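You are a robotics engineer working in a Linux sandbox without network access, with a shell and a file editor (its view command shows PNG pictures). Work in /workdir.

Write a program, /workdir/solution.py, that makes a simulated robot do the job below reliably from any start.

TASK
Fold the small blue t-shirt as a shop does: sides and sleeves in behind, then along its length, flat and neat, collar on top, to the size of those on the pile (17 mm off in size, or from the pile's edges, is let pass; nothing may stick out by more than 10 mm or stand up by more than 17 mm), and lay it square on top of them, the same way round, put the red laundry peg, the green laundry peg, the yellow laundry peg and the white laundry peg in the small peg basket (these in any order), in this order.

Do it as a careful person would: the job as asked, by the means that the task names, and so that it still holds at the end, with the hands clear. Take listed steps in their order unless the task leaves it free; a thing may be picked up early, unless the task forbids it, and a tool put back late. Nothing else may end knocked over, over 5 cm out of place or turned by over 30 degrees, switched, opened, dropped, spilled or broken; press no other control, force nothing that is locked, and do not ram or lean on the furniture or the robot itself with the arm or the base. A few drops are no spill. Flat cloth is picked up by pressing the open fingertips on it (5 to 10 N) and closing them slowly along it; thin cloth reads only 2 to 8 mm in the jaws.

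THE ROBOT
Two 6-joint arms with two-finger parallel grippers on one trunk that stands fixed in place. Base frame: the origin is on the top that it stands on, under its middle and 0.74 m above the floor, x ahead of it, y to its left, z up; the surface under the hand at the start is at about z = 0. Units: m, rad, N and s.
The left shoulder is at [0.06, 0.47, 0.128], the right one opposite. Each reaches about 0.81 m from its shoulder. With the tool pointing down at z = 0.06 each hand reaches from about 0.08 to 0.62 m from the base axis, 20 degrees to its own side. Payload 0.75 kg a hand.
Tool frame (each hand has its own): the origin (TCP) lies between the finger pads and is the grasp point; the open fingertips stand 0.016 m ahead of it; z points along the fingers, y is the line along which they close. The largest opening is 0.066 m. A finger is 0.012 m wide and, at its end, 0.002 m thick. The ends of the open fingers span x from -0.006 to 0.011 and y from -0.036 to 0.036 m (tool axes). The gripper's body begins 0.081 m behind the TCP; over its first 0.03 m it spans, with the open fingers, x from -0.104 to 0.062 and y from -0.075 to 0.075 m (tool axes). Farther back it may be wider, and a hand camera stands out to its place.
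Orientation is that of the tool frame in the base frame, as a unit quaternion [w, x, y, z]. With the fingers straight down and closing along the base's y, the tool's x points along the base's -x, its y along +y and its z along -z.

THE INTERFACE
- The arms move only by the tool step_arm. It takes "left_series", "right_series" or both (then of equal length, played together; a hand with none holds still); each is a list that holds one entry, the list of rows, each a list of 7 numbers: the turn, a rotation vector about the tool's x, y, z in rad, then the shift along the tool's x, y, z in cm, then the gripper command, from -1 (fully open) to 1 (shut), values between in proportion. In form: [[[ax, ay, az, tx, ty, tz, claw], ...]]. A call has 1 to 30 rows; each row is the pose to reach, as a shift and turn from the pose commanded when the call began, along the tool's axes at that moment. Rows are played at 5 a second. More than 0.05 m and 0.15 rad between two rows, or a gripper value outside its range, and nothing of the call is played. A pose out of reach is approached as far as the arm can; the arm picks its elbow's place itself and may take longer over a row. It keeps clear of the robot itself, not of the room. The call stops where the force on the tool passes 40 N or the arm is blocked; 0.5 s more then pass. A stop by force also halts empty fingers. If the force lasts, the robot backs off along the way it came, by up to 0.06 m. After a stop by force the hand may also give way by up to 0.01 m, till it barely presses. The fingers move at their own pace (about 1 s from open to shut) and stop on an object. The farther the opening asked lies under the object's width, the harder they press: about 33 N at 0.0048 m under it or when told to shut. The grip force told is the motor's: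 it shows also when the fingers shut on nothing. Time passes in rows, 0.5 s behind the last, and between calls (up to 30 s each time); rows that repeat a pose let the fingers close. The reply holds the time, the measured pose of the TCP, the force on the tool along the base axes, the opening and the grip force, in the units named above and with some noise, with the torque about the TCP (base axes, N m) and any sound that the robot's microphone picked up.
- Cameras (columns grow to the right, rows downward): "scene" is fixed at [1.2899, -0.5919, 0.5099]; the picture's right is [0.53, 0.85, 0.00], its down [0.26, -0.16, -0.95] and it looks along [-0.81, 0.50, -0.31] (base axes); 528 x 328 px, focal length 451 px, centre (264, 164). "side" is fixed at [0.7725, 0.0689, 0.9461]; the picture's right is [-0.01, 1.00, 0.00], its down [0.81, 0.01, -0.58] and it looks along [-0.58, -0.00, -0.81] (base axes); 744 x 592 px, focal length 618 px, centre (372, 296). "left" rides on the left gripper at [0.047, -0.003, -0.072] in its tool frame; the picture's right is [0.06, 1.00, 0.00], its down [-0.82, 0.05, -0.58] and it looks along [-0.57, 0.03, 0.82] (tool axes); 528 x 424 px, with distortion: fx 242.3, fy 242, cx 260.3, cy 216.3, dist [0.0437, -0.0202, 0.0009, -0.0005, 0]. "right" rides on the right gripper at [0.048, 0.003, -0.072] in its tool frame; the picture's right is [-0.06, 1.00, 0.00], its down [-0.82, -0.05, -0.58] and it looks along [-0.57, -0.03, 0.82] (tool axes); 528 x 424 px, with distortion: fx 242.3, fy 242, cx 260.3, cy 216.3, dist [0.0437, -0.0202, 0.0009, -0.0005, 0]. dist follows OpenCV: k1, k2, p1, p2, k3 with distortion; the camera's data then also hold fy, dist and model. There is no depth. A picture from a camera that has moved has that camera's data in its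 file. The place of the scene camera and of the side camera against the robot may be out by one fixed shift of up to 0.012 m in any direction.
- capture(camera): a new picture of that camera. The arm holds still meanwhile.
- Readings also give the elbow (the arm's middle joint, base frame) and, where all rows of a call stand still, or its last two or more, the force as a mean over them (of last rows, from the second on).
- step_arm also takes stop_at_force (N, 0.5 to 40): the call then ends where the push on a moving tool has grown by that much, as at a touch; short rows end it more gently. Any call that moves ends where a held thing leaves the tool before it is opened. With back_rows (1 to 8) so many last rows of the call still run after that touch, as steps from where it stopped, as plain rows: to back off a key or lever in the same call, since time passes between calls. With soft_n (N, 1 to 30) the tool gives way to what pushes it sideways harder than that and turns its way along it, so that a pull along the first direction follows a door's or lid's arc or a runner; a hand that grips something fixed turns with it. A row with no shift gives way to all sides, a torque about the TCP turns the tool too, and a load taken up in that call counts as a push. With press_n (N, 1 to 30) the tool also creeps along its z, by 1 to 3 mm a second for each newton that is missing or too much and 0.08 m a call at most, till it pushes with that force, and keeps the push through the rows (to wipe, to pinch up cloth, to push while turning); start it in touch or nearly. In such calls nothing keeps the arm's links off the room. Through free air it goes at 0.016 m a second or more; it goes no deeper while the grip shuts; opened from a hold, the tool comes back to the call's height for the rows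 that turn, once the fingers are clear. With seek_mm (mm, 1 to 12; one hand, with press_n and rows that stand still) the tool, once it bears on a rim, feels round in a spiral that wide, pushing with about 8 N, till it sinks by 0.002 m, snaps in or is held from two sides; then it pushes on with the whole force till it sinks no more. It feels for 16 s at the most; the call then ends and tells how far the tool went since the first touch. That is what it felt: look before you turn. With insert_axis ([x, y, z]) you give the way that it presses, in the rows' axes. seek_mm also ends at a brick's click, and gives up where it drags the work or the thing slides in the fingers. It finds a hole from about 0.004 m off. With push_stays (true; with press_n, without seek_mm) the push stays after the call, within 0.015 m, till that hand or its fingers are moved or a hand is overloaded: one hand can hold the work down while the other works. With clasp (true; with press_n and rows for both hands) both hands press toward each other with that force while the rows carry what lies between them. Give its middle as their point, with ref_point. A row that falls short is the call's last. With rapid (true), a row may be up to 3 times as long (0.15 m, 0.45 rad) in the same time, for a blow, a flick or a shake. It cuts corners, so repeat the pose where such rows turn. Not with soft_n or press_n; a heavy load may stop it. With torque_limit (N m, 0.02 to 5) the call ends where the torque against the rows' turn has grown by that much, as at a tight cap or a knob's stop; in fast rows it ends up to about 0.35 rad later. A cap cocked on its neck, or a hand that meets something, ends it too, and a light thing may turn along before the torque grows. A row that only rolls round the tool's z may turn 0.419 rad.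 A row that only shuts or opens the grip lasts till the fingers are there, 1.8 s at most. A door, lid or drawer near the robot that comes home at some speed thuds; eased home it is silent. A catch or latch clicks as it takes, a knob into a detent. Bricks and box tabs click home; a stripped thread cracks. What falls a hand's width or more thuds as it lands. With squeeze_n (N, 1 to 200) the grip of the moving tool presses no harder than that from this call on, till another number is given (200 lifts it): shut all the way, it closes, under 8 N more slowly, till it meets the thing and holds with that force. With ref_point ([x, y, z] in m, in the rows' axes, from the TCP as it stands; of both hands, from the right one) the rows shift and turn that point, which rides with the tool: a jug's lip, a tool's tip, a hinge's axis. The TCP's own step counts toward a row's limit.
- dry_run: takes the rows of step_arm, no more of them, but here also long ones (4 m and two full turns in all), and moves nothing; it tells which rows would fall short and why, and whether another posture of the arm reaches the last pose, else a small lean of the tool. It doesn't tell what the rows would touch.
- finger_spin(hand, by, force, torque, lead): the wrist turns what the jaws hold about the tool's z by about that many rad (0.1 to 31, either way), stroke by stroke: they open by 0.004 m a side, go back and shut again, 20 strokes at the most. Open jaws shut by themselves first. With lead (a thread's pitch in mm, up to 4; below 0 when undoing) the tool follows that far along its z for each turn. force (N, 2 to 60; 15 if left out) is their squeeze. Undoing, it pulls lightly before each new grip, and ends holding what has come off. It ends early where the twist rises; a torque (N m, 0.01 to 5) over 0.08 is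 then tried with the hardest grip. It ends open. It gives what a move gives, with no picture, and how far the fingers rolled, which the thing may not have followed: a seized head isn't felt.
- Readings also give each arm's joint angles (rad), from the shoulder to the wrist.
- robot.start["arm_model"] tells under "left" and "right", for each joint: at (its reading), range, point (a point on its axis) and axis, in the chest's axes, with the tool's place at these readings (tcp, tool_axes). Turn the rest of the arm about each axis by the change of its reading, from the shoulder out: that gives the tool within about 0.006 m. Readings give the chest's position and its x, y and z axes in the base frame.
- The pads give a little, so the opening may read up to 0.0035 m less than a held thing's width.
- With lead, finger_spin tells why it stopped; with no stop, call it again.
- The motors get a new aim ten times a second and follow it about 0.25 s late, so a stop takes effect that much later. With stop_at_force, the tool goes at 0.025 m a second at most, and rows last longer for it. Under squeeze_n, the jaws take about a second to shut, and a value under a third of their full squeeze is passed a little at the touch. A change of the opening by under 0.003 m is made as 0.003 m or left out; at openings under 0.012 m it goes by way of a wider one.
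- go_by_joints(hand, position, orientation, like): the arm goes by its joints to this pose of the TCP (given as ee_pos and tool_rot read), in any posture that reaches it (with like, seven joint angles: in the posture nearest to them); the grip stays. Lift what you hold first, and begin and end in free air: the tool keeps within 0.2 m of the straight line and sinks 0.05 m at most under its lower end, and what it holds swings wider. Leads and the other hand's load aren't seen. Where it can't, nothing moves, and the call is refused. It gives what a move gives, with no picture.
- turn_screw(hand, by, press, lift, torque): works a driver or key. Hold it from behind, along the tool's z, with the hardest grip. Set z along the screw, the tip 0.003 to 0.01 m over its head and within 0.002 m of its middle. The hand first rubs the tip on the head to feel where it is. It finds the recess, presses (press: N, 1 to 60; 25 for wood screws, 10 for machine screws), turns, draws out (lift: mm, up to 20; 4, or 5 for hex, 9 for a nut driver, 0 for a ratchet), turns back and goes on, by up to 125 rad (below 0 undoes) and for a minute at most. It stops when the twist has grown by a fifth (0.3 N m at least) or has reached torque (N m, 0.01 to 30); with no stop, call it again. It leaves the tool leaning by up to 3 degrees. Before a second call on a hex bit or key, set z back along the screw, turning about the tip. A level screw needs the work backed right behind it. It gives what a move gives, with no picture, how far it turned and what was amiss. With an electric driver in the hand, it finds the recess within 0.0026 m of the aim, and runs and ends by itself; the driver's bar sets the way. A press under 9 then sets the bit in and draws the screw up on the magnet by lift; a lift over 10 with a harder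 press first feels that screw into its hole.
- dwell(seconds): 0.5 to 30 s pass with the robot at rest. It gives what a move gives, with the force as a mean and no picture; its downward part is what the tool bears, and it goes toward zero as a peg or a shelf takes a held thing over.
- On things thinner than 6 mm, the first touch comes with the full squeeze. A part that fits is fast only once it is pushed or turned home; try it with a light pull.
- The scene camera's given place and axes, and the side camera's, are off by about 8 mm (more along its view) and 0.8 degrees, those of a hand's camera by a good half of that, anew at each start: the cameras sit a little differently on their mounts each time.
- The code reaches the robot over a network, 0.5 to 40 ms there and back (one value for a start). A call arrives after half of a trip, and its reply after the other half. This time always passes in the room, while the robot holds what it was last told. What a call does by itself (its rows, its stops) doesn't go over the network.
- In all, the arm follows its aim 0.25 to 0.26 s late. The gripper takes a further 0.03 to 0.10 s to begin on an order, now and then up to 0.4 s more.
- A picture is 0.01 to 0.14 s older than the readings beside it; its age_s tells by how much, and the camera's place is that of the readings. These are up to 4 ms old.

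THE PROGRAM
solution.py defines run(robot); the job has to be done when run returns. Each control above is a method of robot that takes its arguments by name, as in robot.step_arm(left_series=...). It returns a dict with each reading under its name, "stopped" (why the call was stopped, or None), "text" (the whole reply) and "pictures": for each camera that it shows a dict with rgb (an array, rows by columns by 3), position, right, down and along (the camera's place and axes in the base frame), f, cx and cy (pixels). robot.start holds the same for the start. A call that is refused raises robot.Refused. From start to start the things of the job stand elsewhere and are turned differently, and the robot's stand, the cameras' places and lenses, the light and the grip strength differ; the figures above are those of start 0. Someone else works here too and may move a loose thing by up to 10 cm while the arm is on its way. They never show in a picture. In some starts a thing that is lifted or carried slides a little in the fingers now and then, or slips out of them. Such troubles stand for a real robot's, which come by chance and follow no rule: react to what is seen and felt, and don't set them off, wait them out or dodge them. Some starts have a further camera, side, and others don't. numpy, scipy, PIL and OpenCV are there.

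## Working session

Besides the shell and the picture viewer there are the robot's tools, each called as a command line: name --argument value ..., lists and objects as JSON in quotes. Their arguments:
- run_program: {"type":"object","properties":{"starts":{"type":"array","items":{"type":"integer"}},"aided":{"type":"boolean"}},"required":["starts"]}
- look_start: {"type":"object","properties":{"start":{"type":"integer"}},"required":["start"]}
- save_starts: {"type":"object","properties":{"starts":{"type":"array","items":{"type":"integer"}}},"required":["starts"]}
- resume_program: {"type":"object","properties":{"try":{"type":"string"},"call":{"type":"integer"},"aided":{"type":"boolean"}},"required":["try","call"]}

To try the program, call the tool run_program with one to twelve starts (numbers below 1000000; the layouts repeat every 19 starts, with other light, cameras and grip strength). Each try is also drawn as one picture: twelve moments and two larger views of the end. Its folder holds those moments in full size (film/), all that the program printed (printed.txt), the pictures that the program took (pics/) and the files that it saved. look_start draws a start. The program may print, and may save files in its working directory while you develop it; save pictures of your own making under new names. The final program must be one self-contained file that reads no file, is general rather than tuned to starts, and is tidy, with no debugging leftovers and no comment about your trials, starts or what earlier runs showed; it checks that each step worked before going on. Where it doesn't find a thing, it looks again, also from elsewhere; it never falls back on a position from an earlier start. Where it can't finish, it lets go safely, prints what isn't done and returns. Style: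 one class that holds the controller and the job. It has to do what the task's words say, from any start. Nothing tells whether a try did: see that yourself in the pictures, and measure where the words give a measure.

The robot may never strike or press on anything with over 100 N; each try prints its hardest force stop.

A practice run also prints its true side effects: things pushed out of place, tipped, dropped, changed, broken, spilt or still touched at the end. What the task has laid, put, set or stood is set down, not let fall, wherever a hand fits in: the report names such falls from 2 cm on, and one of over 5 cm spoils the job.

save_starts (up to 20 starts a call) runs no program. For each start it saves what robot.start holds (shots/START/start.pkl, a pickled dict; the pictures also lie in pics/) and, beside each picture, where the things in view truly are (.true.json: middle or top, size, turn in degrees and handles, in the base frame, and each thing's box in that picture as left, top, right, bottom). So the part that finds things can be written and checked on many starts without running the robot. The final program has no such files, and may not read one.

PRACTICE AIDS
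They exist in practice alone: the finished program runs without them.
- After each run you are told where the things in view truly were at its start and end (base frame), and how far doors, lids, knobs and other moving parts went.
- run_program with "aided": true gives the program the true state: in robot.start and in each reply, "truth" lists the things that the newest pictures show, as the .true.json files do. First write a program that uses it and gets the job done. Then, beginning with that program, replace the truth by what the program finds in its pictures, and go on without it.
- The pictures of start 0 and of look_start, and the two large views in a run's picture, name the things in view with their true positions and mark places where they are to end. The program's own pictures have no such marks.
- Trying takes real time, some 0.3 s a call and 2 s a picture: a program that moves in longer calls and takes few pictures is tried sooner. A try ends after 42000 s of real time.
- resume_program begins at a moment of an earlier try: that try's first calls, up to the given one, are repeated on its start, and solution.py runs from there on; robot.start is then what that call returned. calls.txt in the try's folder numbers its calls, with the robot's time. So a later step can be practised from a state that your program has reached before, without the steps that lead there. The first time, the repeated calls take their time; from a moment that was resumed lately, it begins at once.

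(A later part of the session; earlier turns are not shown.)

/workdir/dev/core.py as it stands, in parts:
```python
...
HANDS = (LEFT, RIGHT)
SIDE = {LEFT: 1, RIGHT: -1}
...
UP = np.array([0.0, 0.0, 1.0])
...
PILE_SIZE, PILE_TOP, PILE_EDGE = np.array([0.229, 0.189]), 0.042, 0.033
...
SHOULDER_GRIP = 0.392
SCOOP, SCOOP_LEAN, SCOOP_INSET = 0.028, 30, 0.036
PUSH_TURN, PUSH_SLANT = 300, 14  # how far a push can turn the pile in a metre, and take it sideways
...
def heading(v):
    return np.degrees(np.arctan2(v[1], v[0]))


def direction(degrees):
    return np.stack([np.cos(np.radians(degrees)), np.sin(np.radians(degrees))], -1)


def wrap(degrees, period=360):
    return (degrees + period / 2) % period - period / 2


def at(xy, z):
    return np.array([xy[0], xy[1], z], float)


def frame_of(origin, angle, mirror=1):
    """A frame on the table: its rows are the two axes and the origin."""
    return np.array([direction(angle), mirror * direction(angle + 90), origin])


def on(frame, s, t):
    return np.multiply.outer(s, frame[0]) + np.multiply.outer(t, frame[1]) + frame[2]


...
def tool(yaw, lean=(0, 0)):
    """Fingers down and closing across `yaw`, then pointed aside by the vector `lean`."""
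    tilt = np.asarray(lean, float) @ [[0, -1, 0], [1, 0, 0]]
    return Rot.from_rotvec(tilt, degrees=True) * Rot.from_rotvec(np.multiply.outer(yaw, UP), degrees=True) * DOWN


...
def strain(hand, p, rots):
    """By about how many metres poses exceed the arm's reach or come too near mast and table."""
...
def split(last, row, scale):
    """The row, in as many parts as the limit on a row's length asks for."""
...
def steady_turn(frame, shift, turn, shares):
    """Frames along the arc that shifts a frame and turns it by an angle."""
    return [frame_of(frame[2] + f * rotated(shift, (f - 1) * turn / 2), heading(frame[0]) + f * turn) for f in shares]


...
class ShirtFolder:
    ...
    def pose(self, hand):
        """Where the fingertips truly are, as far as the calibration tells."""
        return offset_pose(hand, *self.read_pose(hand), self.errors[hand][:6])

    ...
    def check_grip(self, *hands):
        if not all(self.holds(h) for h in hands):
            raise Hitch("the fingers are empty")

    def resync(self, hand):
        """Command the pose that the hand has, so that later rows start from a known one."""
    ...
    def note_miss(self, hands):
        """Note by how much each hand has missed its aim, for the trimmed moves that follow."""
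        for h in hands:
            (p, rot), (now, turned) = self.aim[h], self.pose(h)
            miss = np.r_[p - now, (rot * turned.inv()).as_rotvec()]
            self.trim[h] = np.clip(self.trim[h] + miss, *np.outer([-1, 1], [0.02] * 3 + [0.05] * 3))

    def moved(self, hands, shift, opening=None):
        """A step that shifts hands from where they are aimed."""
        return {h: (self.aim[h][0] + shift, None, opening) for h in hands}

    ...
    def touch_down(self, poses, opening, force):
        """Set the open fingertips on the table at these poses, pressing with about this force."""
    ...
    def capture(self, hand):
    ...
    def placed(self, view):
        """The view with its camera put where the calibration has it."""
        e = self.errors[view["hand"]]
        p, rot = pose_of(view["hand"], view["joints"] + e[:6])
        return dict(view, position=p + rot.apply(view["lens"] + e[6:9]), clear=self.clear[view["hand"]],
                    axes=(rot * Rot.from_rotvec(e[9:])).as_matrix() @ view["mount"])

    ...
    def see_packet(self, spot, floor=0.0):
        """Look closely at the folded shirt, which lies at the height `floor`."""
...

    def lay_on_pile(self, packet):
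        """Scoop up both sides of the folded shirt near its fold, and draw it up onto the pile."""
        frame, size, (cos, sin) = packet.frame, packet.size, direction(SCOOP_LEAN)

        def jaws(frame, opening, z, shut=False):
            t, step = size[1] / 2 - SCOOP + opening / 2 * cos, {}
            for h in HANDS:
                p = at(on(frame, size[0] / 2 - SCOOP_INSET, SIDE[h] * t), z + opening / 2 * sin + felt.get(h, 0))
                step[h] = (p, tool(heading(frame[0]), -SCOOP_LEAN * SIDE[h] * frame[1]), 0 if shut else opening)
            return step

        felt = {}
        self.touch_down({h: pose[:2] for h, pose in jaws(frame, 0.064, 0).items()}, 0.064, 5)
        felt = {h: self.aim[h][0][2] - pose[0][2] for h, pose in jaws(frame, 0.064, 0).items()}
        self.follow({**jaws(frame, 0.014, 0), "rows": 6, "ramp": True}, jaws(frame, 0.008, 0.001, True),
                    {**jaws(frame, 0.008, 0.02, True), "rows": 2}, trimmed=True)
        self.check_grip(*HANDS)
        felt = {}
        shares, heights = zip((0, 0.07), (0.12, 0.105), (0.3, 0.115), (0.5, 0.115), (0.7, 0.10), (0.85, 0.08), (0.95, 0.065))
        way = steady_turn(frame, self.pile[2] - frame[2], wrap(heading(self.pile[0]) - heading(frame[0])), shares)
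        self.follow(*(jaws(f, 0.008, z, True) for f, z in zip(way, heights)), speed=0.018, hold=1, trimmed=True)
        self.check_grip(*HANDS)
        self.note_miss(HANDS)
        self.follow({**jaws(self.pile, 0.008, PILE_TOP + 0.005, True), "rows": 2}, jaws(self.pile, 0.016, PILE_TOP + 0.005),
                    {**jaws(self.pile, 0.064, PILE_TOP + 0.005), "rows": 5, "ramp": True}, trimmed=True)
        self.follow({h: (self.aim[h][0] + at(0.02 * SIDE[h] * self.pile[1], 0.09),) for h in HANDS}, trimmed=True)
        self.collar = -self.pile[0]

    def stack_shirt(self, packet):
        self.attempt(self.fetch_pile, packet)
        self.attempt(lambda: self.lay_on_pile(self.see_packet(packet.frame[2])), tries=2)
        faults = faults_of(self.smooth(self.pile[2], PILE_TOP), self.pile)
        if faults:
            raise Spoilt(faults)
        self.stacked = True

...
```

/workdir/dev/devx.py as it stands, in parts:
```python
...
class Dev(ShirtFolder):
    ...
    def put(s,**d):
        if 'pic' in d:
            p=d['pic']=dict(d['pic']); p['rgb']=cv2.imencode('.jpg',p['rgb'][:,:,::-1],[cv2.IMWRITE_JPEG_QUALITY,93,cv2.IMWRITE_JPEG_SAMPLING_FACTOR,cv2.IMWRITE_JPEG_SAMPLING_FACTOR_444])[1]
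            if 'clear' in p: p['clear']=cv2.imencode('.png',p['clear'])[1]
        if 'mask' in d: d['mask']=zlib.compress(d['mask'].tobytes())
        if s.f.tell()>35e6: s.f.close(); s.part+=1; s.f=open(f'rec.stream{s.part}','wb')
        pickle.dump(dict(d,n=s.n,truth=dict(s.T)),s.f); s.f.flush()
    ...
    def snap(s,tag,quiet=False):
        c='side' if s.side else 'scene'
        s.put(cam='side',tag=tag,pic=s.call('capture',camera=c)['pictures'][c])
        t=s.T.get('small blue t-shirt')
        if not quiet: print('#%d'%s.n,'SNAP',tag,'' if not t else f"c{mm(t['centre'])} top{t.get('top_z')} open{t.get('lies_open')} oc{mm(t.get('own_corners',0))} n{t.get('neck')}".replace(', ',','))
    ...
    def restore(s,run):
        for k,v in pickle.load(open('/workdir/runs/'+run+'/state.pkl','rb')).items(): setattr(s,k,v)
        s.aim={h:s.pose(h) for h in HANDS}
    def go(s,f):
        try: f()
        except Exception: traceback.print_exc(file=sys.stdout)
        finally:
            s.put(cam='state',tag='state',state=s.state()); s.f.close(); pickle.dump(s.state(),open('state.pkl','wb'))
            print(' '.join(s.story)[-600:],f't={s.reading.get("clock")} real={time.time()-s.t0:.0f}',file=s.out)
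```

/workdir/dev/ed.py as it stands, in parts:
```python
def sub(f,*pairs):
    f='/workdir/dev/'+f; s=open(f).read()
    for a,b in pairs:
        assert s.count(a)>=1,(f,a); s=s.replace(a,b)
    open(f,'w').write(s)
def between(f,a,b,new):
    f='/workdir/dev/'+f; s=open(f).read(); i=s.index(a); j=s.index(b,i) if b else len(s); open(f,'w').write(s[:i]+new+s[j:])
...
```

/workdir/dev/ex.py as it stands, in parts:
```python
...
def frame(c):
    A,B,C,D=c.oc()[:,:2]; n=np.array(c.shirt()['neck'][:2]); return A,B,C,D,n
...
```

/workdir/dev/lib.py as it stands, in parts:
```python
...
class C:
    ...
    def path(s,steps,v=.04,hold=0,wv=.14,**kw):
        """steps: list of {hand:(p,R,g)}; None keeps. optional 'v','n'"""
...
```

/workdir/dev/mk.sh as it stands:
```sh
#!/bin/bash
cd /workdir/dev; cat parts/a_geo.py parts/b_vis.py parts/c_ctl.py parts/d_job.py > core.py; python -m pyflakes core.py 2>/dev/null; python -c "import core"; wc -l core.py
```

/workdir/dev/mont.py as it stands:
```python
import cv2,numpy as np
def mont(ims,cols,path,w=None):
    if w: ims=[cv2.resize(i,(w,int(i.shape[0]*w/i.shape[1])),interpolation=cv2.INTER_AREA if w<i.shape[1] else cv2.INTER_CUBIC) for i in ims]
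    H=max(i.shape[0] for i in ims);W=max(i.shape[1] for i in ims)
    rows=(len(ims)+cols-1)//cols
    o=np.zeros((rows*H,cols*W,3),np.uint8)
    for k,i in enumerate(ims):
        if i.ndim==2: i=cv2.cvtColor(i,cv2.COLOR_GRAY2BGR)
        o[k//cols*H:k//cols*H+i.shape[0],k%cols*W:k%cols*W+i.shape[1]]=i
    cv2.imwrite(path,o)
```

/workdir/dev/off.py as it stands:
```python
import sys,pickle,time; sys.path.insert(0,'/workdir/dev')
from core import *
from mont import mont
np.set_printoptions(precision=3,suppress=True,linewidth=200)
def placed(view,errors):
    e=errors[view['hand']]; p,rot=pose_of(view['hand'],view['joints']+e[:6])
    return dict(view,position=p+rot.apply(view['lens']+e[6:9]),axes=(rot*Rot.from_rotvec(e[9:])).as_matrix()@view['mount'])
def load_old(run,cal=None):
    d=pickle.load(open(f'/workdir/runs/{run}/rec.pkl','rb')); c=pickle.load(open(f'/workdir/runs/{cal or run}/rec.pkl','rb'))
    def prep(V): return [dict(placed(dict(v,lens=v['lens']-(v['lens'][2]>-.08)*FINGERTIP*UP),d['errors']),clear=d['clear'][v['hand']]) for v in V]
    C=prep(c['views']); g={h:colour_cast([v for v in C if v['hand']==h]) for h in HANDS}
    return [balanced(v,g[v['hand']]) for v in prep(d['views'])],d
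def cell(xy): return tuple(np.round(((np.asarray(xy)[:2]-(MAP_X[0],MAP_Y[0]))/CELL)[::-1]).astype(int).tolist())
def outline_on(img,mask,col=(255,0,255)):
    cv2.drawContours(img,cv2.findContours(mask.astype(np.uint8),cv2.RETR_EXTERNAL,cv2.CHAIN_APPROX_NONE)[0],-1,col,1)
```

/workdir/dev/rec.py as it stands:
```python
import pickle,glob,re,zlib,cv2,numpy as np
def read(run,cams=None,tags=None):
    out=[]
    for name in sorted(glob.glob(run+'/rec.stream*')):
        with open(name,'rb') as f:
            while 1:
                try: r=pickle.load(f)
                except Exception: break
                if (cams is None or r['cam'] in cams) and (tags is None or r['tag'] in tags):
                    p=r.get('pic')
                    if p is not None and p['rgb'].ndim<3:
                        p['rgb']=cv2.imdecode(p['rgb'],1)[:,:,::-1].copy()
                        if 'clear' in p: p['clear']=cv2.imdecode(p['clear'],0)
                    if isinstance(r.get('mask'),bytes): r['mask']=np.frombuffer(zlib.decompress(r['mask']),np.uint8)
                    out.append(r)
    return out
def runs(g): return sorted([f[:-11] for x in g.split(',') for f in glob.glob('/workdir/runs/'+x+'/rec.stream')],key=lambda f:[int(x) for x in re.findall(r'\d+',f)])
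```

View /workdir/dev/a.png

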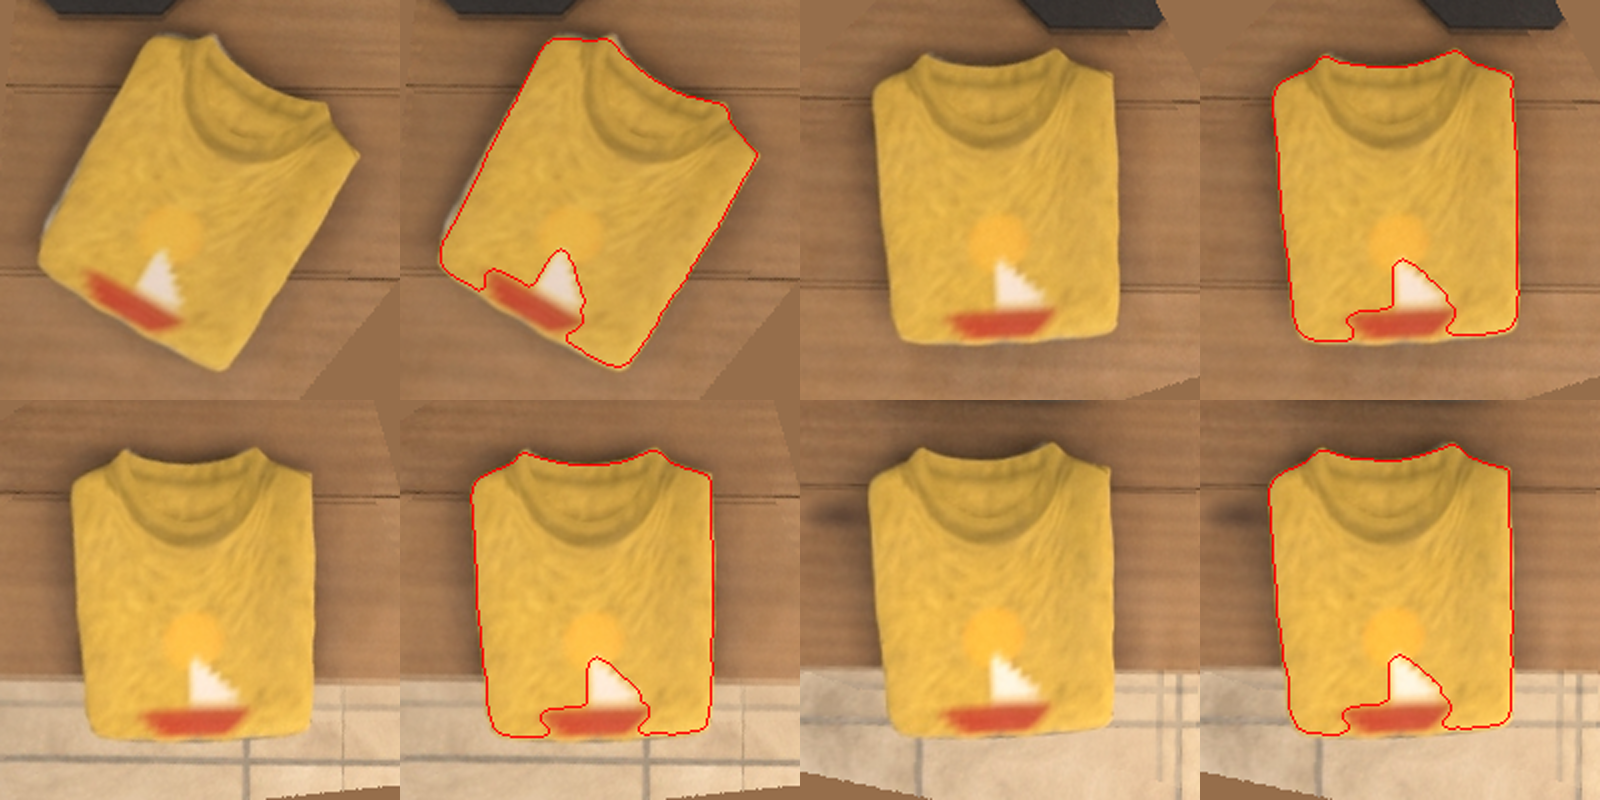

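```bash
cd /workdir && cat > solution.py <<'E'
import sys; sys.path.insert(0,'/workdir/dev')
from devx import *
class X(Dev):
    laying=0
    def pics(s):
        s.laying+=1
        for h in HANDS: s.put(cam='hand',tag=f'T{s.laying}{h[0]}',pic=s.placed(s.capture(h)))
        s.snap(f'T{s.laying}',quiet=True)
    def send(s,commands,options):
        if not s.laying or len(commands)<12: super().send(commands,options)
        else:
            for i in range(0,len(commands),7):
                super().send(commands[i:i+7],options); s.pics()
    def follow(s,*st,**k):
        super().follow(*st,**k)
        if s.laying: s.pics()
    def lay_on_pile(s,*a):
        s.laying=1
        try: super().lay_on_pile(*a)
        finally: s.laying=0
    def square_up(s,packet):
        def both(frame,z):
            a=heading(frame[0])
            return {h:(at(on(frame,0.005,0.065*SIDE[h]),z[h]),tool(a-90*SIDE[h],28*direction(a-90*SIDE[h]))) for h in HANDS}
        poses=both(packet.frame,{h:PILE_TOP+.012 for h in HANDS}); print('strain',[strain(h,*poses[h]) for h in HANDS])
        s.touch_down(poses,0.06,5); s.snap('P1',quiet=True)
        z={h:s.aim[h][0][2] for h in HANDS}
        way=steady_turn(packet.frame,s.pile[2]-packet.frame[2],wrap(heading(s.pile[0])-heading(packet.frame[0])),[.5,1])
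        s.follow(*(both(f,z) for f in way),speed=0.005,hold=1,trimmed=True,press_n=3); s.snap('P2',quiet=True)
        s.follow(s.moved(HANDS,0.09*UP),trimmed=True)
        for h in HANDS: s.resync(h)
def run(robot):
    c=X(robot); c.restore('027_start78'); c.pile=frame_of((.443,.005),2); c.collar=direction(180)
    def job():
        p=c.see_packet(np.array([.18,0])); c.lay_on_pile(p); p=c.see_packet(c.pile[2],PILE_TOP); c.square_up(p); p=c.see_packet(c.pile[2],PILE_TOP)
    c.go(job)
E
```

```text
(no output)
```

resume_program --try "027_start78" --call 340 --aided true

```text
start 78: the program ran to its end; ended at 554 s after 91 calls; force stops 0; side effects: ww pile was pushed out of place; picture: runs/028_start78/film.png
truly, at the start (base frame, m): small blue t-shirt middle [0.247, 0.202, 0.033], its own corners (two of the hem, then the upper outer ends) [[0.261, 0.137, 0.002], [0.271, 0.169, 0.001], [0.209, 0.266, 0.001], [0.294, 0.133, 0.001]], the middle of its top edge [0.225, 0.15, 0.03], 21% lying open; red laundry peg middle [0.335, -0.279, 0.008], turned -86.0 degrees; small peg basket top [0.127, -0.208, 0.006], turned -119.0 degrees; green laundry peg middle [0.438, -0.296, 0.008], turned 90.0 degrees; yellow laundry peg middle [0.416, -0.207, 0.008], turned 164.0 degrees; white laundry peg middle [0.352, -0.095, 0.008], turned 177.0 degrees; folded yellow t-shirt middle [0.307, 0.543, 0.031], turned 60.0 degrees; folded cream t-shirt middle [0.298, 0.54, 0.01], turned 57.0 degrees; small peg basket middle [0.127, -0.208, 0.027], turned 61.0 degrees
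truly, at the end (base frame, m): small blue t-shirt middle [0.453, 0.007, 0.053], its own corners (two of the hem, then the upper outer ends) [[0.372, -0.058, 0.048], [0.359, 0.022, 0.051], [0.406, 0.057, 0.05], [0.407, 0.047, 0.066]], the middle of its top edge [0.348, 0.005, 0.049], 28% lying open; red laundry peg middle [0.287, -0.471, 0.008], turned 91.0 degrees; small peg basket top [-0.06, -0.222, 0.006], turned -105.0 degrees; green laundry peg middle [0.252, -0.474, 0.008], turned -88.0 degrees; yellow laundry peg middle [0.322, -0.47, 0.008], turned 90.0 degrees; white laundry peg middle [0.36, -0.468, 0.008], turned 88.0 degrees; folded yellow t-shirt middle [0.457, 0.013, 0.031], turned 94.0 degrees; folded cream t-shirt middle [0.44, 0.007, 0.01], turned 93.0 degrees
lay_on_p square_u t=554.4 real=334
```

```bash
cd /workdir; grep -v '^#[0-9]* go_b' runs/028_start78/log.txt | cut -c1-220 | tail -42; cat dev/v.py | head -30
```

```text
<< see_packet1 Pframe[178,0]@-1.0 [226,188] heights[23,28,33,34,38] out4 True
>> lay_on_pile1 t=506.6 real=9 #12 (Pframe[178,0]@-1.0 [226,188] heights[23,28,33,34,38] out4 True)
#13 step t 509.4 r2   rapid | l [254,122,104] e[-3,-3,2] F[8.3,-9.1,0.8] w65.7 | r [256,-128,101] e[3,-1,-1] F[0.9,0.9,5.5] w66.1 
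#17 step t 510.8 r1    | l [255,95,48] e[-2,2,2] F[-2.8,5.6,2.1] w65.7 | r [255,-95,46] e[1,0,0] F[-4.6,-9.1,1.6] w66.1 
#21 step t 511.8 r3    | l [258,92,18] e[2,-1,2] F[0.2,1.1,12.6] w65.5 | r [252,-92,18] e[-1,2,2] F[-0.4,-5.3,17.4] w65.9 
#25 step t 514.1 r22    | l [256,68,14] e[0,-1,-8] F[-1.2,2.3,-7.5] w4.5 | r [253,-70,17] e[-1,1,-5] F[-1.5,-1.2,-6.6] w6.1 
#29 step t 516.1 r22    | l [306,68,106] e[-199,-8,39] F[-9.0,9.5,-3.0] w4.3 | r [302,-70,108] e[-206,-8,41] F[-7.4,-8.8,-1.5] w6.1 
#33 step t 518.1 r25    | l [414,73,104] e[-91,-3,37] F[-12.6,8.7,-2.7] w4.3 | r [412,-66,105] e[-96,-4,38] F[-12.3,-8.3,-3.1] w6.1 
#37 step t 520.1 r27    | l [505,76,61] e[1,0,-6] F[-17.5,10.5,-1.8] w4.3 | r [506,-63,62] e[-3,0,-5] F[-17.1,-10.7,-1.6] w6.1 
#41 step t 520.8 r11    | l [506,76,61] e[2,-1,-6] F[-17.6,11.5,-1.2] w4.3 | r [507,-62,62] e[-2,0,-5] F[-16.9,-10.7,-2.1] w6.1 
#48 step t 523.1 r24    | l [515,103,52] e[-2,2,-11] F[18.7,-11.4,-1.5] w64.4 | r [522,-85,53] e[-1,1,-10] F[18.8,12.0,-2.6] w63.7 
#52 step t 524.3 r4    | l [515,123,141] e[-1,1,-12] F[-2.0,1.2,-7.6] w64.4 | r [524,-105,143] e[0,1,-10] F[0.0,-0.3,-5.6] w63.7 
#56 SNAP lay_on_pile1 c[444,5,54] top0.08 open0.28 oc[[368,-65,48],[347,15,51],[391,57,51],[392,41,67]] n[0.337,-0.007,0.048]
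>> see_packet2 t=524.3 real=172 #56 ([443,5] 0.042)
#57 step t 526.3 r1   rapid | r [303,-362,265] e[3,-2,0] F[7.7,2.5,4.4] w63.7 
#58 step t 528.2 r1   rapid | l [470,5,317] e[3,-3,-13] F[-0.8,1.5,-5.8] w64.4 
#60 step t 529.3 r1   rapid | l [434,43,322] e[2,1,-9] F[14.6,-11.9,6.6] w64.4 
#62 step t 530.7 r1   rapid | l [366,-17,324] e[-3,-1,-7] F[-12.7,11.9,-10.1] w64.4 
#64 step t 531.8 r1   rapid | l [409,-46,319] e[2,1,-10] F[-15.3,13.6,-8.1] w64.4 
ONPILE stack2 [[97,-87],[72,98],[-100,86],[-113,-96]] neck [-120,-12] top 0.08 yellow [0.456, 0.013, 0.031] 94.0 cream ('[-16,-5]', -1.0)
<< see_packet2 Pframe[427,1]@8.5 [223,196] heights[60,66,76,80,81] out4 True
>> square_up1 t=531.8 real=180 #66 (Pframe[427,1]@8.5 [223,196] heights[60,66,76,80,81] out4 True)
strain [np.float64(0.0), np.float64(0.0)]
#67 step t 535.2 r2   rapid | l [417,67,170] e[0,-29,29] F[13.1,-10.5,3.6] w59.6 | r [416,-149,164] e[-30,-56,23] F[-9.9,-6.9,-3.8] w59.8 
#68 step t 536.2 r1   rapid | l [419,96,137] e[1,0,-4] F[8.2,-6.4,3.2] w59.6 | r [447,-95,138] e[1,-3,-3] F[-13.2,-8.6,-3.3] w59.8 
#69 step t 537.5 r4    | l [420,67,81] e[-3,1,-3] F[-9.9,8.7,-0.7] w59.6 | r [440,-63,79] e[-1,0,-5] F[-1.6,-1.7,3.2] w59.8 
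#70 step t 538.4 r12    | l [424,65,58] e[1,-1,4] F[3.9,-3.1,6.3] w59.6 | r [441,-62,56] e[0,0,2] F[3.3,2.4,5.7] w59.6 
#71 step t 539.1 r15    | l [424,65,58] e[1,-1,4] F[1.2,-2.7,5.4] w59.6 | r [441,-63,56] e[0,0,3] F[-0.9,1.0,5.2] w59.6 
#72 step t 539.8 r17    | l [424,65,58] e[1,-1,4] F[2.2,-1.9,5.8] w59.4 | r [441,-63,55] e[0,0,3] F[-5.3,-2.7,4.9] w59.6 
#73 step t 540.5 r21    | l [424,65,57] e[1,-1,3] F[2.2,-1.9,6.0] w59.4 | r [441,-62,55] e[0,0,4] F[-3.3,-2.4,6.6] w59.6 
#75 step t 542.5 r54   press_n | l [447,62,52] e[2,-8,-2] F[-13.9,9.2,7.8] w59.4 | r [450,-58,54] e[-1,2,3] F[3.3,1.6,7.5] w59.6 
#77 step t 543.9 r16    | l [451,63,121] e[5,-7,-23] F[-2.4,1.2,-7.2] w59.6 | r [451,-58,131] e[1,1,-10] F[4.1,3.1,-5.2] w59.8 
#80 SNAP square_up1 c[453,7,53] top0.08 open0.28 oc[[372,-58,48],[359,22,51],[406,57,50],[407,47,66]] n[0.348,0.005,0.049]
>> see_packet3 t=545.4 real=325 #80 ([443,5] 0.042)
#81 step t 547.3 r1   rapid | r [301,-360,264] e[1,0,-1] F[8.3,4.5,4.8] w65.7 
#82 step t 549.5 r1   rapid | l [468,19,275] e[1,10,-55] F[-3.4,2.2,-7.0] w65.5 
#83 step t 550.8 r1   rapid | l [470,8,315] e[4,-1,-14] F[-9.7,7.3,-8.3] w65.5 
#85 step t 551.9 r1   rapid | l [437,38,320] e[5,-3,-11] F[15.0,-12.9,7.1] w65.5 
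#87 step t 553.2 r1   rapid | l [368,-19,325] e[-1,-2,-6] F[-13.3,13.3,-10.0] w65.5 
#89 step t 554.4 r1   rapid | l [408,-47,319] e[1,-1,-10] F[-13.6,12.5,-7.9] w65.5 
ONPILE stack3 [[99,-93],[91,86],[-117,55],[-76,-118]] neck [-109,0] top 0.08 yellow [0.457, 0.013, 0.031] 94.0 cream ('[-17,-5]', -1.0)
<< see_packet3 Pframe[437,3]@3.5 [218,202] heights[60,66,75,81,81] out9 True
import sys,glob,json,os;sys.path.insert(0,'/workdir/dev')
from mont import *
from lib import topview,project
def load(f):
    p=json.load(open(f[:-4]+'.json'))
    p={k:(np.array(v) if isinstance(v,list) else v) for k,v in p.items()}
    p['rgb']=cv2.imread(f)[:,:,::-1].copy(); return p
def blue(rgb):
    h=cv2.cvtColor(rgb,cv2.COLOR_RGB2HSV); return (h[...,0]>88)&(h[...,0]<108)&(h[...,1]>75)&(h[...,2]>40)
def crop(rgb,size=400,pad=25):
    n,l,s,c=cv2.connectedComponentsWithStats(blue(rgb).astype(np.uint8))
    if n<2: return cv2.resize(rgb,(size,size))
    x,y,w,h,_=s[1+np.argmax(s[1:,4])]; r=max(w,h)/2+pad; k=size/(2*r)
    return cv2.warpAffine(rgb,np.array([[k,0,size/2-k*(x+w/2)],[0,k,size/2-k*(y+h/2)]]),(size,size),flags=cv2.INTER_CUBIC)
if __name__=='__main__':
    # v.py mode cols size globs...   mode: c crop, f full, t top view
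    mode,cols,size=sys.argv[1],int(sys.argv[2]),int(sys.argv[3]); ims=[]
    for g in sys.argv[4:]:
        for f in sorted(glob.glob('/workdir/runs/'+g+'.png'),key=lambda f:[int(x) if x.isdigit() else x for x in __import__('re').split(r'(\d+)',f)]):
            if mode=='f': i=cv2.imread(f)[:,:,::-1]; i=cv2.resize(i,(size,i.shape[0]*size//i.shape[1]),interpolation=cv2.INTER_AREA if size<i.shape[1] else cv2.INTER_CUBIC)
            elif mode=='c': i=crop(cv2.imread(f)[:,:,::-1].copy(),size)
            else:
                res=.9/size; i=topview(load(f),0.005,res,-.05,.6,-.35,.55)
                for x in np.arange(0,.6,.1):
                    for y in np.arange(-.3,.55,.1): cv2.circle(i,(int((y+.35)/res),int((x+.05)/res)),2 if abs(y)>.01 else 3,(255,255,255),-1)
            i=i[:,:,::-1].copy(); cv2.putText(i,f[14:-4].replace('start','').replace('/pics',''),(3,14),0,.45,(0,0,255),1); ims.append(i)
    mont(ims,cols,'/workdir/dev/a.png')
```

```bash
cd /workdir && cat > dev/hv.py <<'E'
# hv.py width run tags cols : recorded pictures by tag (any cam)
import sys;sys.path.insert(0,'/workdir/dev')
from v import *
import rec as REC
size=int(sys.argv[1]); tags=sys.argv[3].split(','); ims=[]
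for f in REC.runs(sys.argv[2]):
    R={r['tag']:r for r in REC.read(f,('hand','side'),tags)}
    for t in tags:
        if t not in R: continue
        i=R[t]['pic']['rgb']; i=cv2.resize(i,(size,size*424//528),interpolation=cv2.INTER_AREA)[:,:,::-1].copy()
        cv2.putText(i,f[-2:]+' '+t,(3,14),0,.45,(0,0,255),1); ims.append(i)
mont(ims,int(sys.argv[4]),'/workdir/dev/a.png')
E
python dev/hv.py 400 028_start78 T4l,T4r,T5l,T5r,T6l,T6r,T7l,T7r,T9l,T9r,T10l,T10r,T11l,T11r,T12l,T12r 4
```

```text
(no output)
```

View /workdir/dev/a.png

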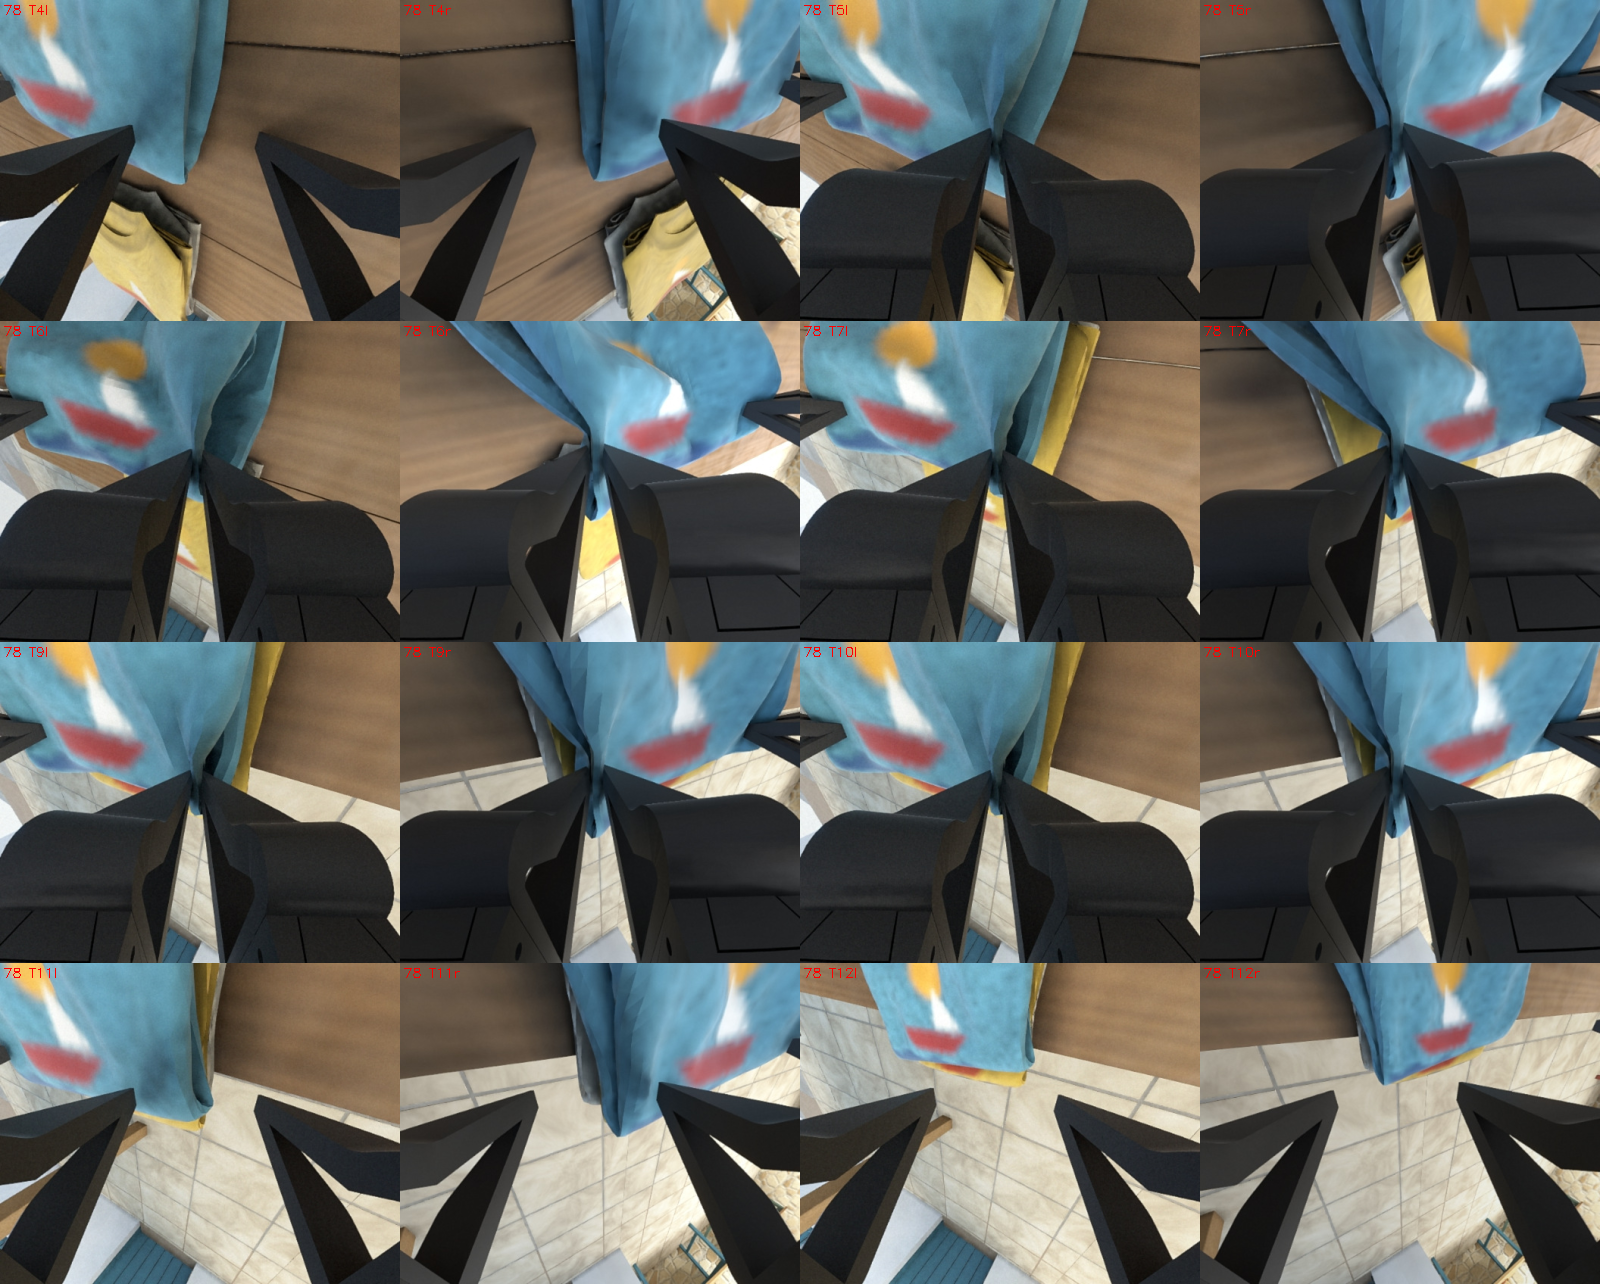

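```bash
cd /workdir/dev && cat ed.py | head -20 && python - <<'E'
from ed import *
between(D,'    def lay_on_pile(self, packet):','    def stack_shirt(self, packet):','''    def lay_on_pile(self, packet):
        """Scoop up both sides of the folded shirt near its fold, and draw it up onto the pile.
        The inner fingers pin the layers while the outer ones sweep in under them."""
        frame, size = packet.frame, packet.size

        def jaws(frame, opening, z, shut=False):
            lean = min(SCOOP_LEAN, np.degrees(np.arcsin(min(SCOOP_PIN / opening, 1)))) if z < 0.01 else SCOOP_LEAN
            (wide, high), step = opening / 2 * direction(lean), {}
            for h in HANDS:
                p = at(on(frame, size[0] / 2 - SCOOP_INSET, SIDE[h] * (size[1] / 2 - SCOOP + wide)), z + high + felt.get(h, 0))
                step[h] = (p, tool(heading(frame[0]), -lean * SIDE[h] * frame[1]), 0 if shut else opening)
            return step

        felt = {}
        self.touch_down({h: pose[:2] for h, pose in jaws(frame, 0.05, 0).items()}, 0.05, 8)
        felt = {h: self.aim[h][0][2] - pose[0][2] for h, pose in jaws(frame, 0.05, 0).items()}
        self.follow(*({**jaws(frame, opening, 0), "rows": 2, "ramp": True} for opening in (0.038, 0.028, 0.02, 0.014)),
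                    jaws(frame, 0.008, 0.001, True), {**jaws(frame, 0.008, 0.02, True), "rows": 2}, trimmed=True)
        self.check_grip(*HANDS)
        felt, goal = {}, frame_of(on(self.pile, DRAG_LAG, 0), heading(self.pile[0]))
        shares, heights = zip((0, 0.07), (0.12, 0.105), (0.3, 0.115), (0.5, 0.115), (0.7, 0.10), (0.85, 0.08), (0.95, 0.068))
        way = steady_turn(frame, goal[2] - frame[2], wrap(heading(goal[0]) - heading(frame[0])), shares)
        self.follow(*(jaws(f, 0.008, z, True) for f, z in zip(way, heights)), speed=0.018, hold=1, trimmed=True)
        self.check_grip(*HANDS)
        self.note_miss(HANDS)
        z = PILE_TOP + 0.012
        self.follow({**jaws(goal, 0.008, z, True), "rows": 3}, jaws(goal, 0.016, z), {**jaws(goal, 0.064, z), "rows": 5, "ramp": True}, trimmed=True)
        self.follow({h: (self.aim[h][0] + at(0.02 * SIDE[h] * goal[1], 0.09),) for h in HANDS}, trimmed=True)
        self.collar = -goal[0]

''')
sub(A,('SCOOP, SCOOP_LEAN, SCOOP_INSET = 0.028, 30, 0.036','SCOOP, SCOOP_LEAN, SCOOP_INSET, SCOOP_PIN, DRAG_LAG = 0.028, 30, 0.036, 0.01, 0.004'))
E
bash mk.sh; cd .. && sed -i 's/; c.square_up(p); p=c.see_packet(c.pile\[2\],PILE_TOP)$//' solution.py && sed -i 's/frame_of((.443,.005),2)/frame_of((.443,.005),2.5)/' solution.py && tail -5 solution.py
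```

```text
def sub(f,*pairs):
    f='/workdir/dev/'+f; s=open(f).read()
    for a,b in pairs:
        assert s.count(a)>=1,(f,a); s=s.replace(a,b)
    open(f,'w').write(s)
def between(f,a,b,new):
    f='/workdir/dev/'+f; s=open(f).read(); i=s.index(a); j=s.index(b,i) if b else len(s); open(f,'w').write(s[:i]+new+s[j:])
A,B,C,D='parts/a_geo.py','parts/b_vis.py','parts/c_ctl.py','parts/d_job.py'
1579 core.py
def run(robot):
    c=X(robot); c.restore('027_start78'); c.pile=frame_of((.443,.005),2.5); c.collar=direction(180)
    def job():
        p=c.see_packet(np.array([.18,0])); c.lay_on_pile(p); p=c.see_packet(c.pile[2],PILE_TOP)
    c.go(job)
```

resume_program --try "027_start78" --call 340 --aided true

```text
start 78: the program ran to its end; ended at 533 s after 66 calls; force stops 0; side effects: ww pile was pushed out of place; picture: runs/029_start78/film.png
truly, at the start (base frame, m): small blue t-shirt middle [0.247, 0.202, 0.033], its own corners (two of the hem, then the upper outer ends) [[0.261, 0.137, 0.002], [0.271, 0.169, 0.001], [0.209, 0.266, 0.001], [0.294, 0.133, 0.001]], the middle of its top edge [0.225, 0.15, 0.03], 21% lying open; red laundry peg middle [0.335, -0.279, 0.008], turned -86.0 degrees; small peg basket top [0.127, -0.208, 0.006], turned -119.0 degrees; green laundry peg middle [0.438, -0.296, 0.008], turned 90.0 degrees; yellow laundry peg middle [0.416, -0.207, 0.008], turned 164.0 degrees; white laundry peg middle [0.352, -0.095, 0.008], turned 177.0 degrees; folded yellow t-shirt middle [0.307, 0.543, 0.031], turned 60.0 degrees; folded cream t-shirt middle [0.298, 0.54, 0.01], turned 57.0 degrees; small peg basket middle [0.127, -0.208, 0.027], turned 61.0 degrees
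truly, at the end (base frame, m): small blue t-shirt middle [0.458, 0.013, 0.054], its own corners (two of the hem, then the upper outer ends) [[0.377, -0.034, 0.048], [0.377, 0.065, 0.05], [0.431, 0.091, 0.051], [0.403, 0.057, 0.065]], the middle of its top edge [0.345, -0.008, 0.043], 28% lying open; red laundry peg middle [0.287, -0.471, 0.008], turned 91.0 degrees; small peg basket top [-0.06, -0.222, 0.006], turned -105.0 degrees; green laundry peg middle [0.252, -0.474, 0.008], turned -88.0 degrees; yellow laundry peg middle [0.322, -0.47, 0.008], turned 90.0 degrees; white laundry peg middle [0.36, -0.468, 0.008], turned 88.0 degrees; folded yellow t-shirt middle [0.451, 0.012, 0.031], turned 93.0 degrees; folded cream t-shirt middle [0.44, 0.007, 0.01], turned 93.0 degrees
lay_on_p t=533.2 real=299
```

```bash
cd /workdir && grep -v '^#[0-9]* go_b' runs/029_start78/log.txt | grep -v rapid | cut -c1-200 | tail -18; python dev/hv.py 320 029_start78 T4l,T4r,T5l,T5r,T6l,T6r,T7l,T7r,T8l,T8r,T10l,T10r,T11l,T11r,T12l,T12r,T13l,T13r,T6,T8 5
```

```text
>> see_packet1 t=500.4 real=1 #2 ([180,0])
CORNERS packet1 [[292,-93,16],[286,95,29],[98,91,31],[83,-64,27]] top 0.039
<< see_packet1 Pframe[179,2]@-2.5 [225,190] heights[23,28,33,34,38] out4 True
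>> lay_on_pile1 t=506.7 real=11 #12 (Pframe[179,2]@-2.5 [225,190] heights[23,28,33,34,38] out4 True)
#17 step t 511.3 r1    | l [258,92,37] e[-2,2,2] F[2.9,-3.1,4.9] w49.7 | r [253,-93,35] e[1,0,0] F[1.8,1.2,5.4] w50.0 
#21 step t 512.3 r11    | l [260,89,5] e[0,-1,0] F[0.8,-0.9,11.3] w49.9 | r [250,-91,6] e[-1,2,1] F[0.9,0.0,11.3] w50.2 
#25 step t 515.1 r53    | l [258,68,15] e[-1,-1,-7] F[-1.2,2.4,-7.8] w6.5 | r [252,-73,17] e[-1,-1,-5] F[-1.1,-1.3,-6.7] w6.5 
#29 step t 517.1 r37    | l [306,68,106] e[-201,-10,36] F[-9.1,9.4,-3.0] w6.3 | r [300,-72,108] e[-213,-9,38] F[-7.4,-8.8,-1.6] w6.5 
#33 step t 519.1 r42    | l [404,71,109] e[-103,-6,39] F[-12.3,8.9,-3.2] w6.1 | r [401,-70,110] e[-111,-7,40] F[-11.7,-8.0,-3.2] w6.5 
#37 step t 521.1 r50    | l [495,76,71] e[-12,-1,1] F[-16.6,10.4,-2.4] w6.1 | r [497,-64,70] e[-15,-1,0] F[-16.1,-10.3,-1.9] w6.3 
#41 step t 522.1 r21    | l [509,77,65] e[1,0,-5] F[-17.7,10.3,-1.9] w6.1 | r [512,-64,63] e[-1,-1,-7] F[-17.5,-10.8,-2.3] w6.3 
#48 step t 524.6 r31    | l [519,103,58] e[0,0,-12] F[17.4,-11.0,-2.1] w63.7 | r [526,-86,62] e[-1,1,-8] F[19.0,12.4,-0.9] w63.7 
#52 step t 525.8 r1    | l [519,122,148] e[0,-1,-12] F[-3.2,0.8,-6.6] w63.7 | r [526,-106,149] e[-2,1,-11] F[-0.7,-0.2,-6.6] w63.7 
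#56 SNAP lay_on_pile1 c[458,13,54] top0.077 open0.28 oc[[377,-34,48],[377,65,50],[431,91,51],[403,57,65]] n[0.345,-0.008,0.043]
>> see_packet2 t=525.8 real=290 #56 ([443,5] 0.042)
ONPILE stack2 [[109,-90],[106,86],[-96,85],[-97,-97]] neck [-107,-14] top 0.077 yellow [0.451, 0.012, 0.031] 93.0 cream ('[-11,-4]', 0.0)
<< see_packet2 Pframe[442,5]@0.0 [230,200] heights[57,64,72,75,75] out7 True
```

View /workdir/dev/a.png

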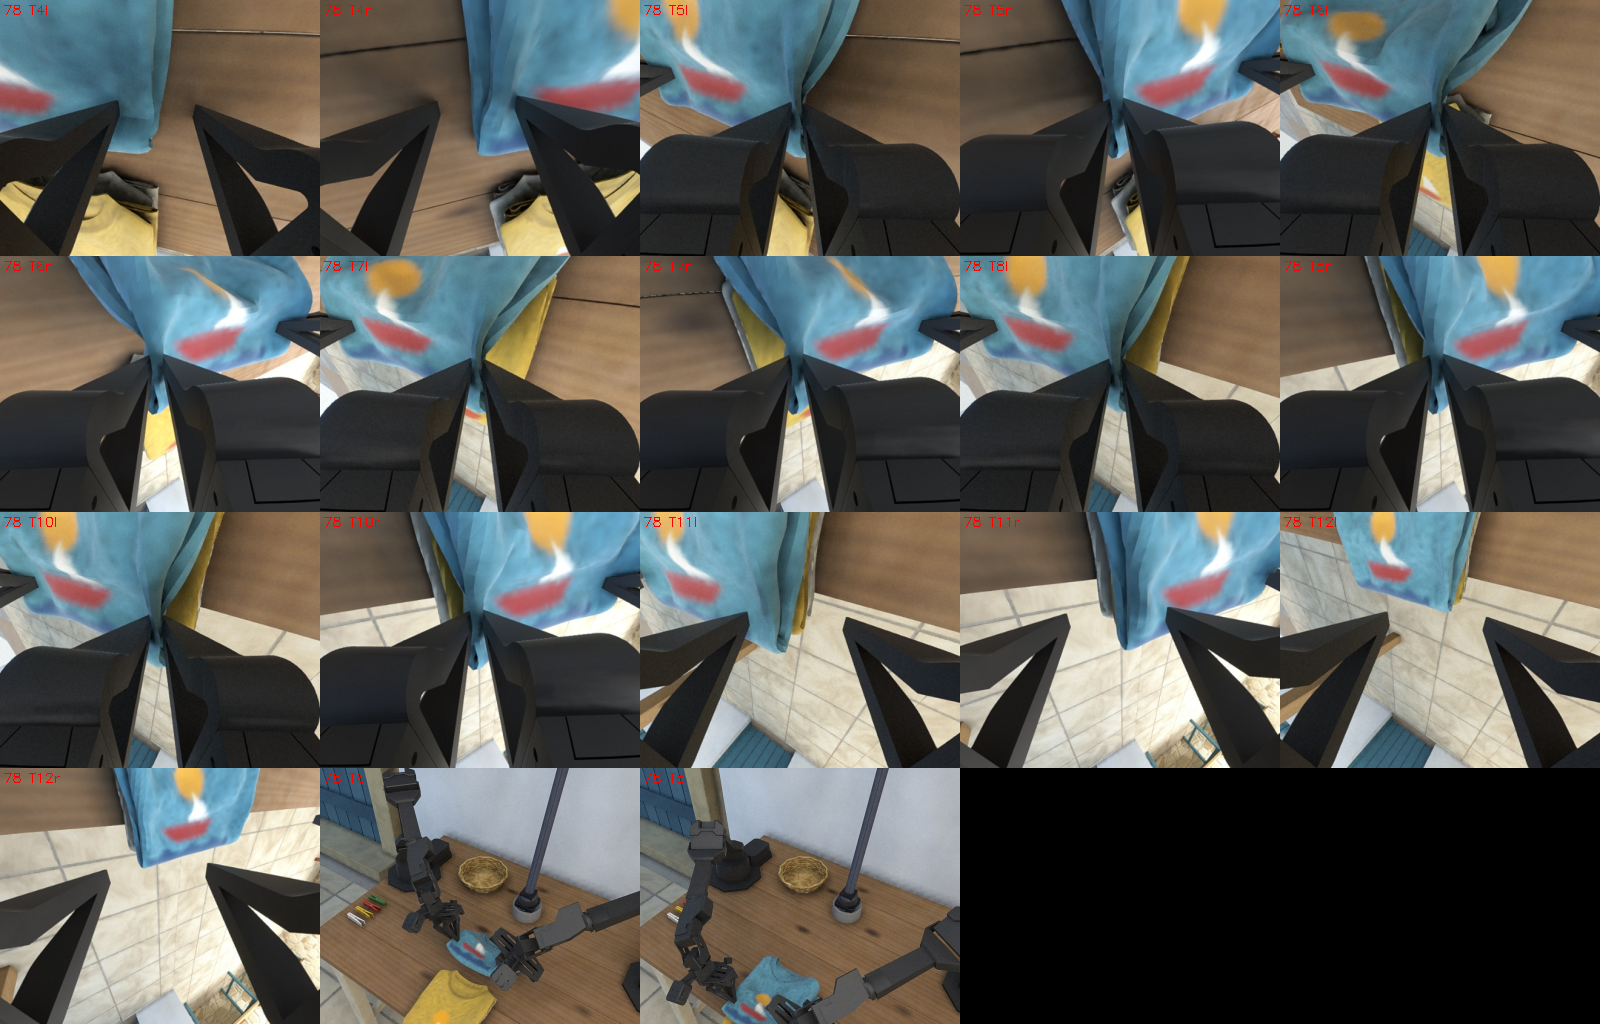

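```bash
cd /workdir; cat dev/hm.py | head -30; python dev/hm.py 029_start78 packet1,stack2 4
```

```text
# hm.py runs tags : plane-sweep height maps from the close views
import sys; sys.path.insert(0,'/workdir/dev')
from off import *
import rec as REC
def heights(views,c,zs,r=.15,win=9):
    xs,ys=np.arange(c[0]-r,c[0]+r,CELL),np.arange(c[1]-r,c[1]+r,CELL); costs=[]; pics=[]
    for z in zs:
        F=[];S=[];P=[]
        for v in views:
            p,s=top_view(v,z,xs,ys); g=np.log(p.astype(np.float32)+8); g=cv2.GaussianBlur(g,(0,0),.7)-cv2.GaussianBlur(g,(0,0),4)
            g/=np.sqrt(cv2.GaussianBlur((g*g).sum(-1),(0,0),4)+1e-4)[...,None]; F.append(g); S.append(grown(s,-.008)); P.append(p)
        F=np.array(F); S=np.array(S)[...,None].astype(np.float32); n=S.sum(0); m=(F*S).sum(0)/np.maximum(n,1)
        var=(((F-m)**2*S).sum(0)/np.maximum(n-1,1)).sum(-1); var[n[...,0]<2]=.8
        costs.append(cv2.GaussianBlur(var,(0,0),win/2.5)); pics.append((np.array(P)*S).sum(0)/np.maximum(n,1))
    k=cv2.medianBlur(np.argmin(costs,0).astype(np.uint8),5)
    return zs[k],np.take_along_axis(np.array(pics),k[None,...,None],0)[0].astype(np.uint8)
if __name__=='__main__':
    tags=sys.argv[2].split(','); ims=[]
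    for run in REC.runs(sys.argv[1]):
        cur=None; G={}
        for r in REC.read(run,('mark','view')):
            if r['cam']=='mark': cur=r['tag']
            elif cur in tags: G.setdefault(cur,[]).append(r)
        for t,R in G.items():
            V=[r['pic'] for r in R]; c=points_of(silhouette(V[:1],.05 if t.startswith('stack') else .02,is_blue,np.ones((len(MAP_X),len(MAP_Y)),bool))).mean(0)
            base=.042*t.startswith('stack'); H,P=heights(V,c,np.arange(-.004,base+.056,.0015))
            col=cv2.applyColorMap(np.clip((H-base)/.05*255,0,255).astype(np.uint8),cv2.COLORMAP_TURBO); b=grown(is_blue(P),-.006)
            a,col=[cv2.resize(i,None,fx=1.6,fy=1.6) for i in (P[:,:,::-1],col)]
            cv2.putText(a,f"{run.split('/')[-1]} {t} "+str(np.round(np.percentile(H[b]-base,[10,50,90,99])*1000).astype(int)),(2,12),0,.4,(255,255,255),1); ims+=[a,col]
    mont(ims,int(sys.argv[3]) if len(sys.argv)>3 else 6,'/workdir/dev/a.png')
```

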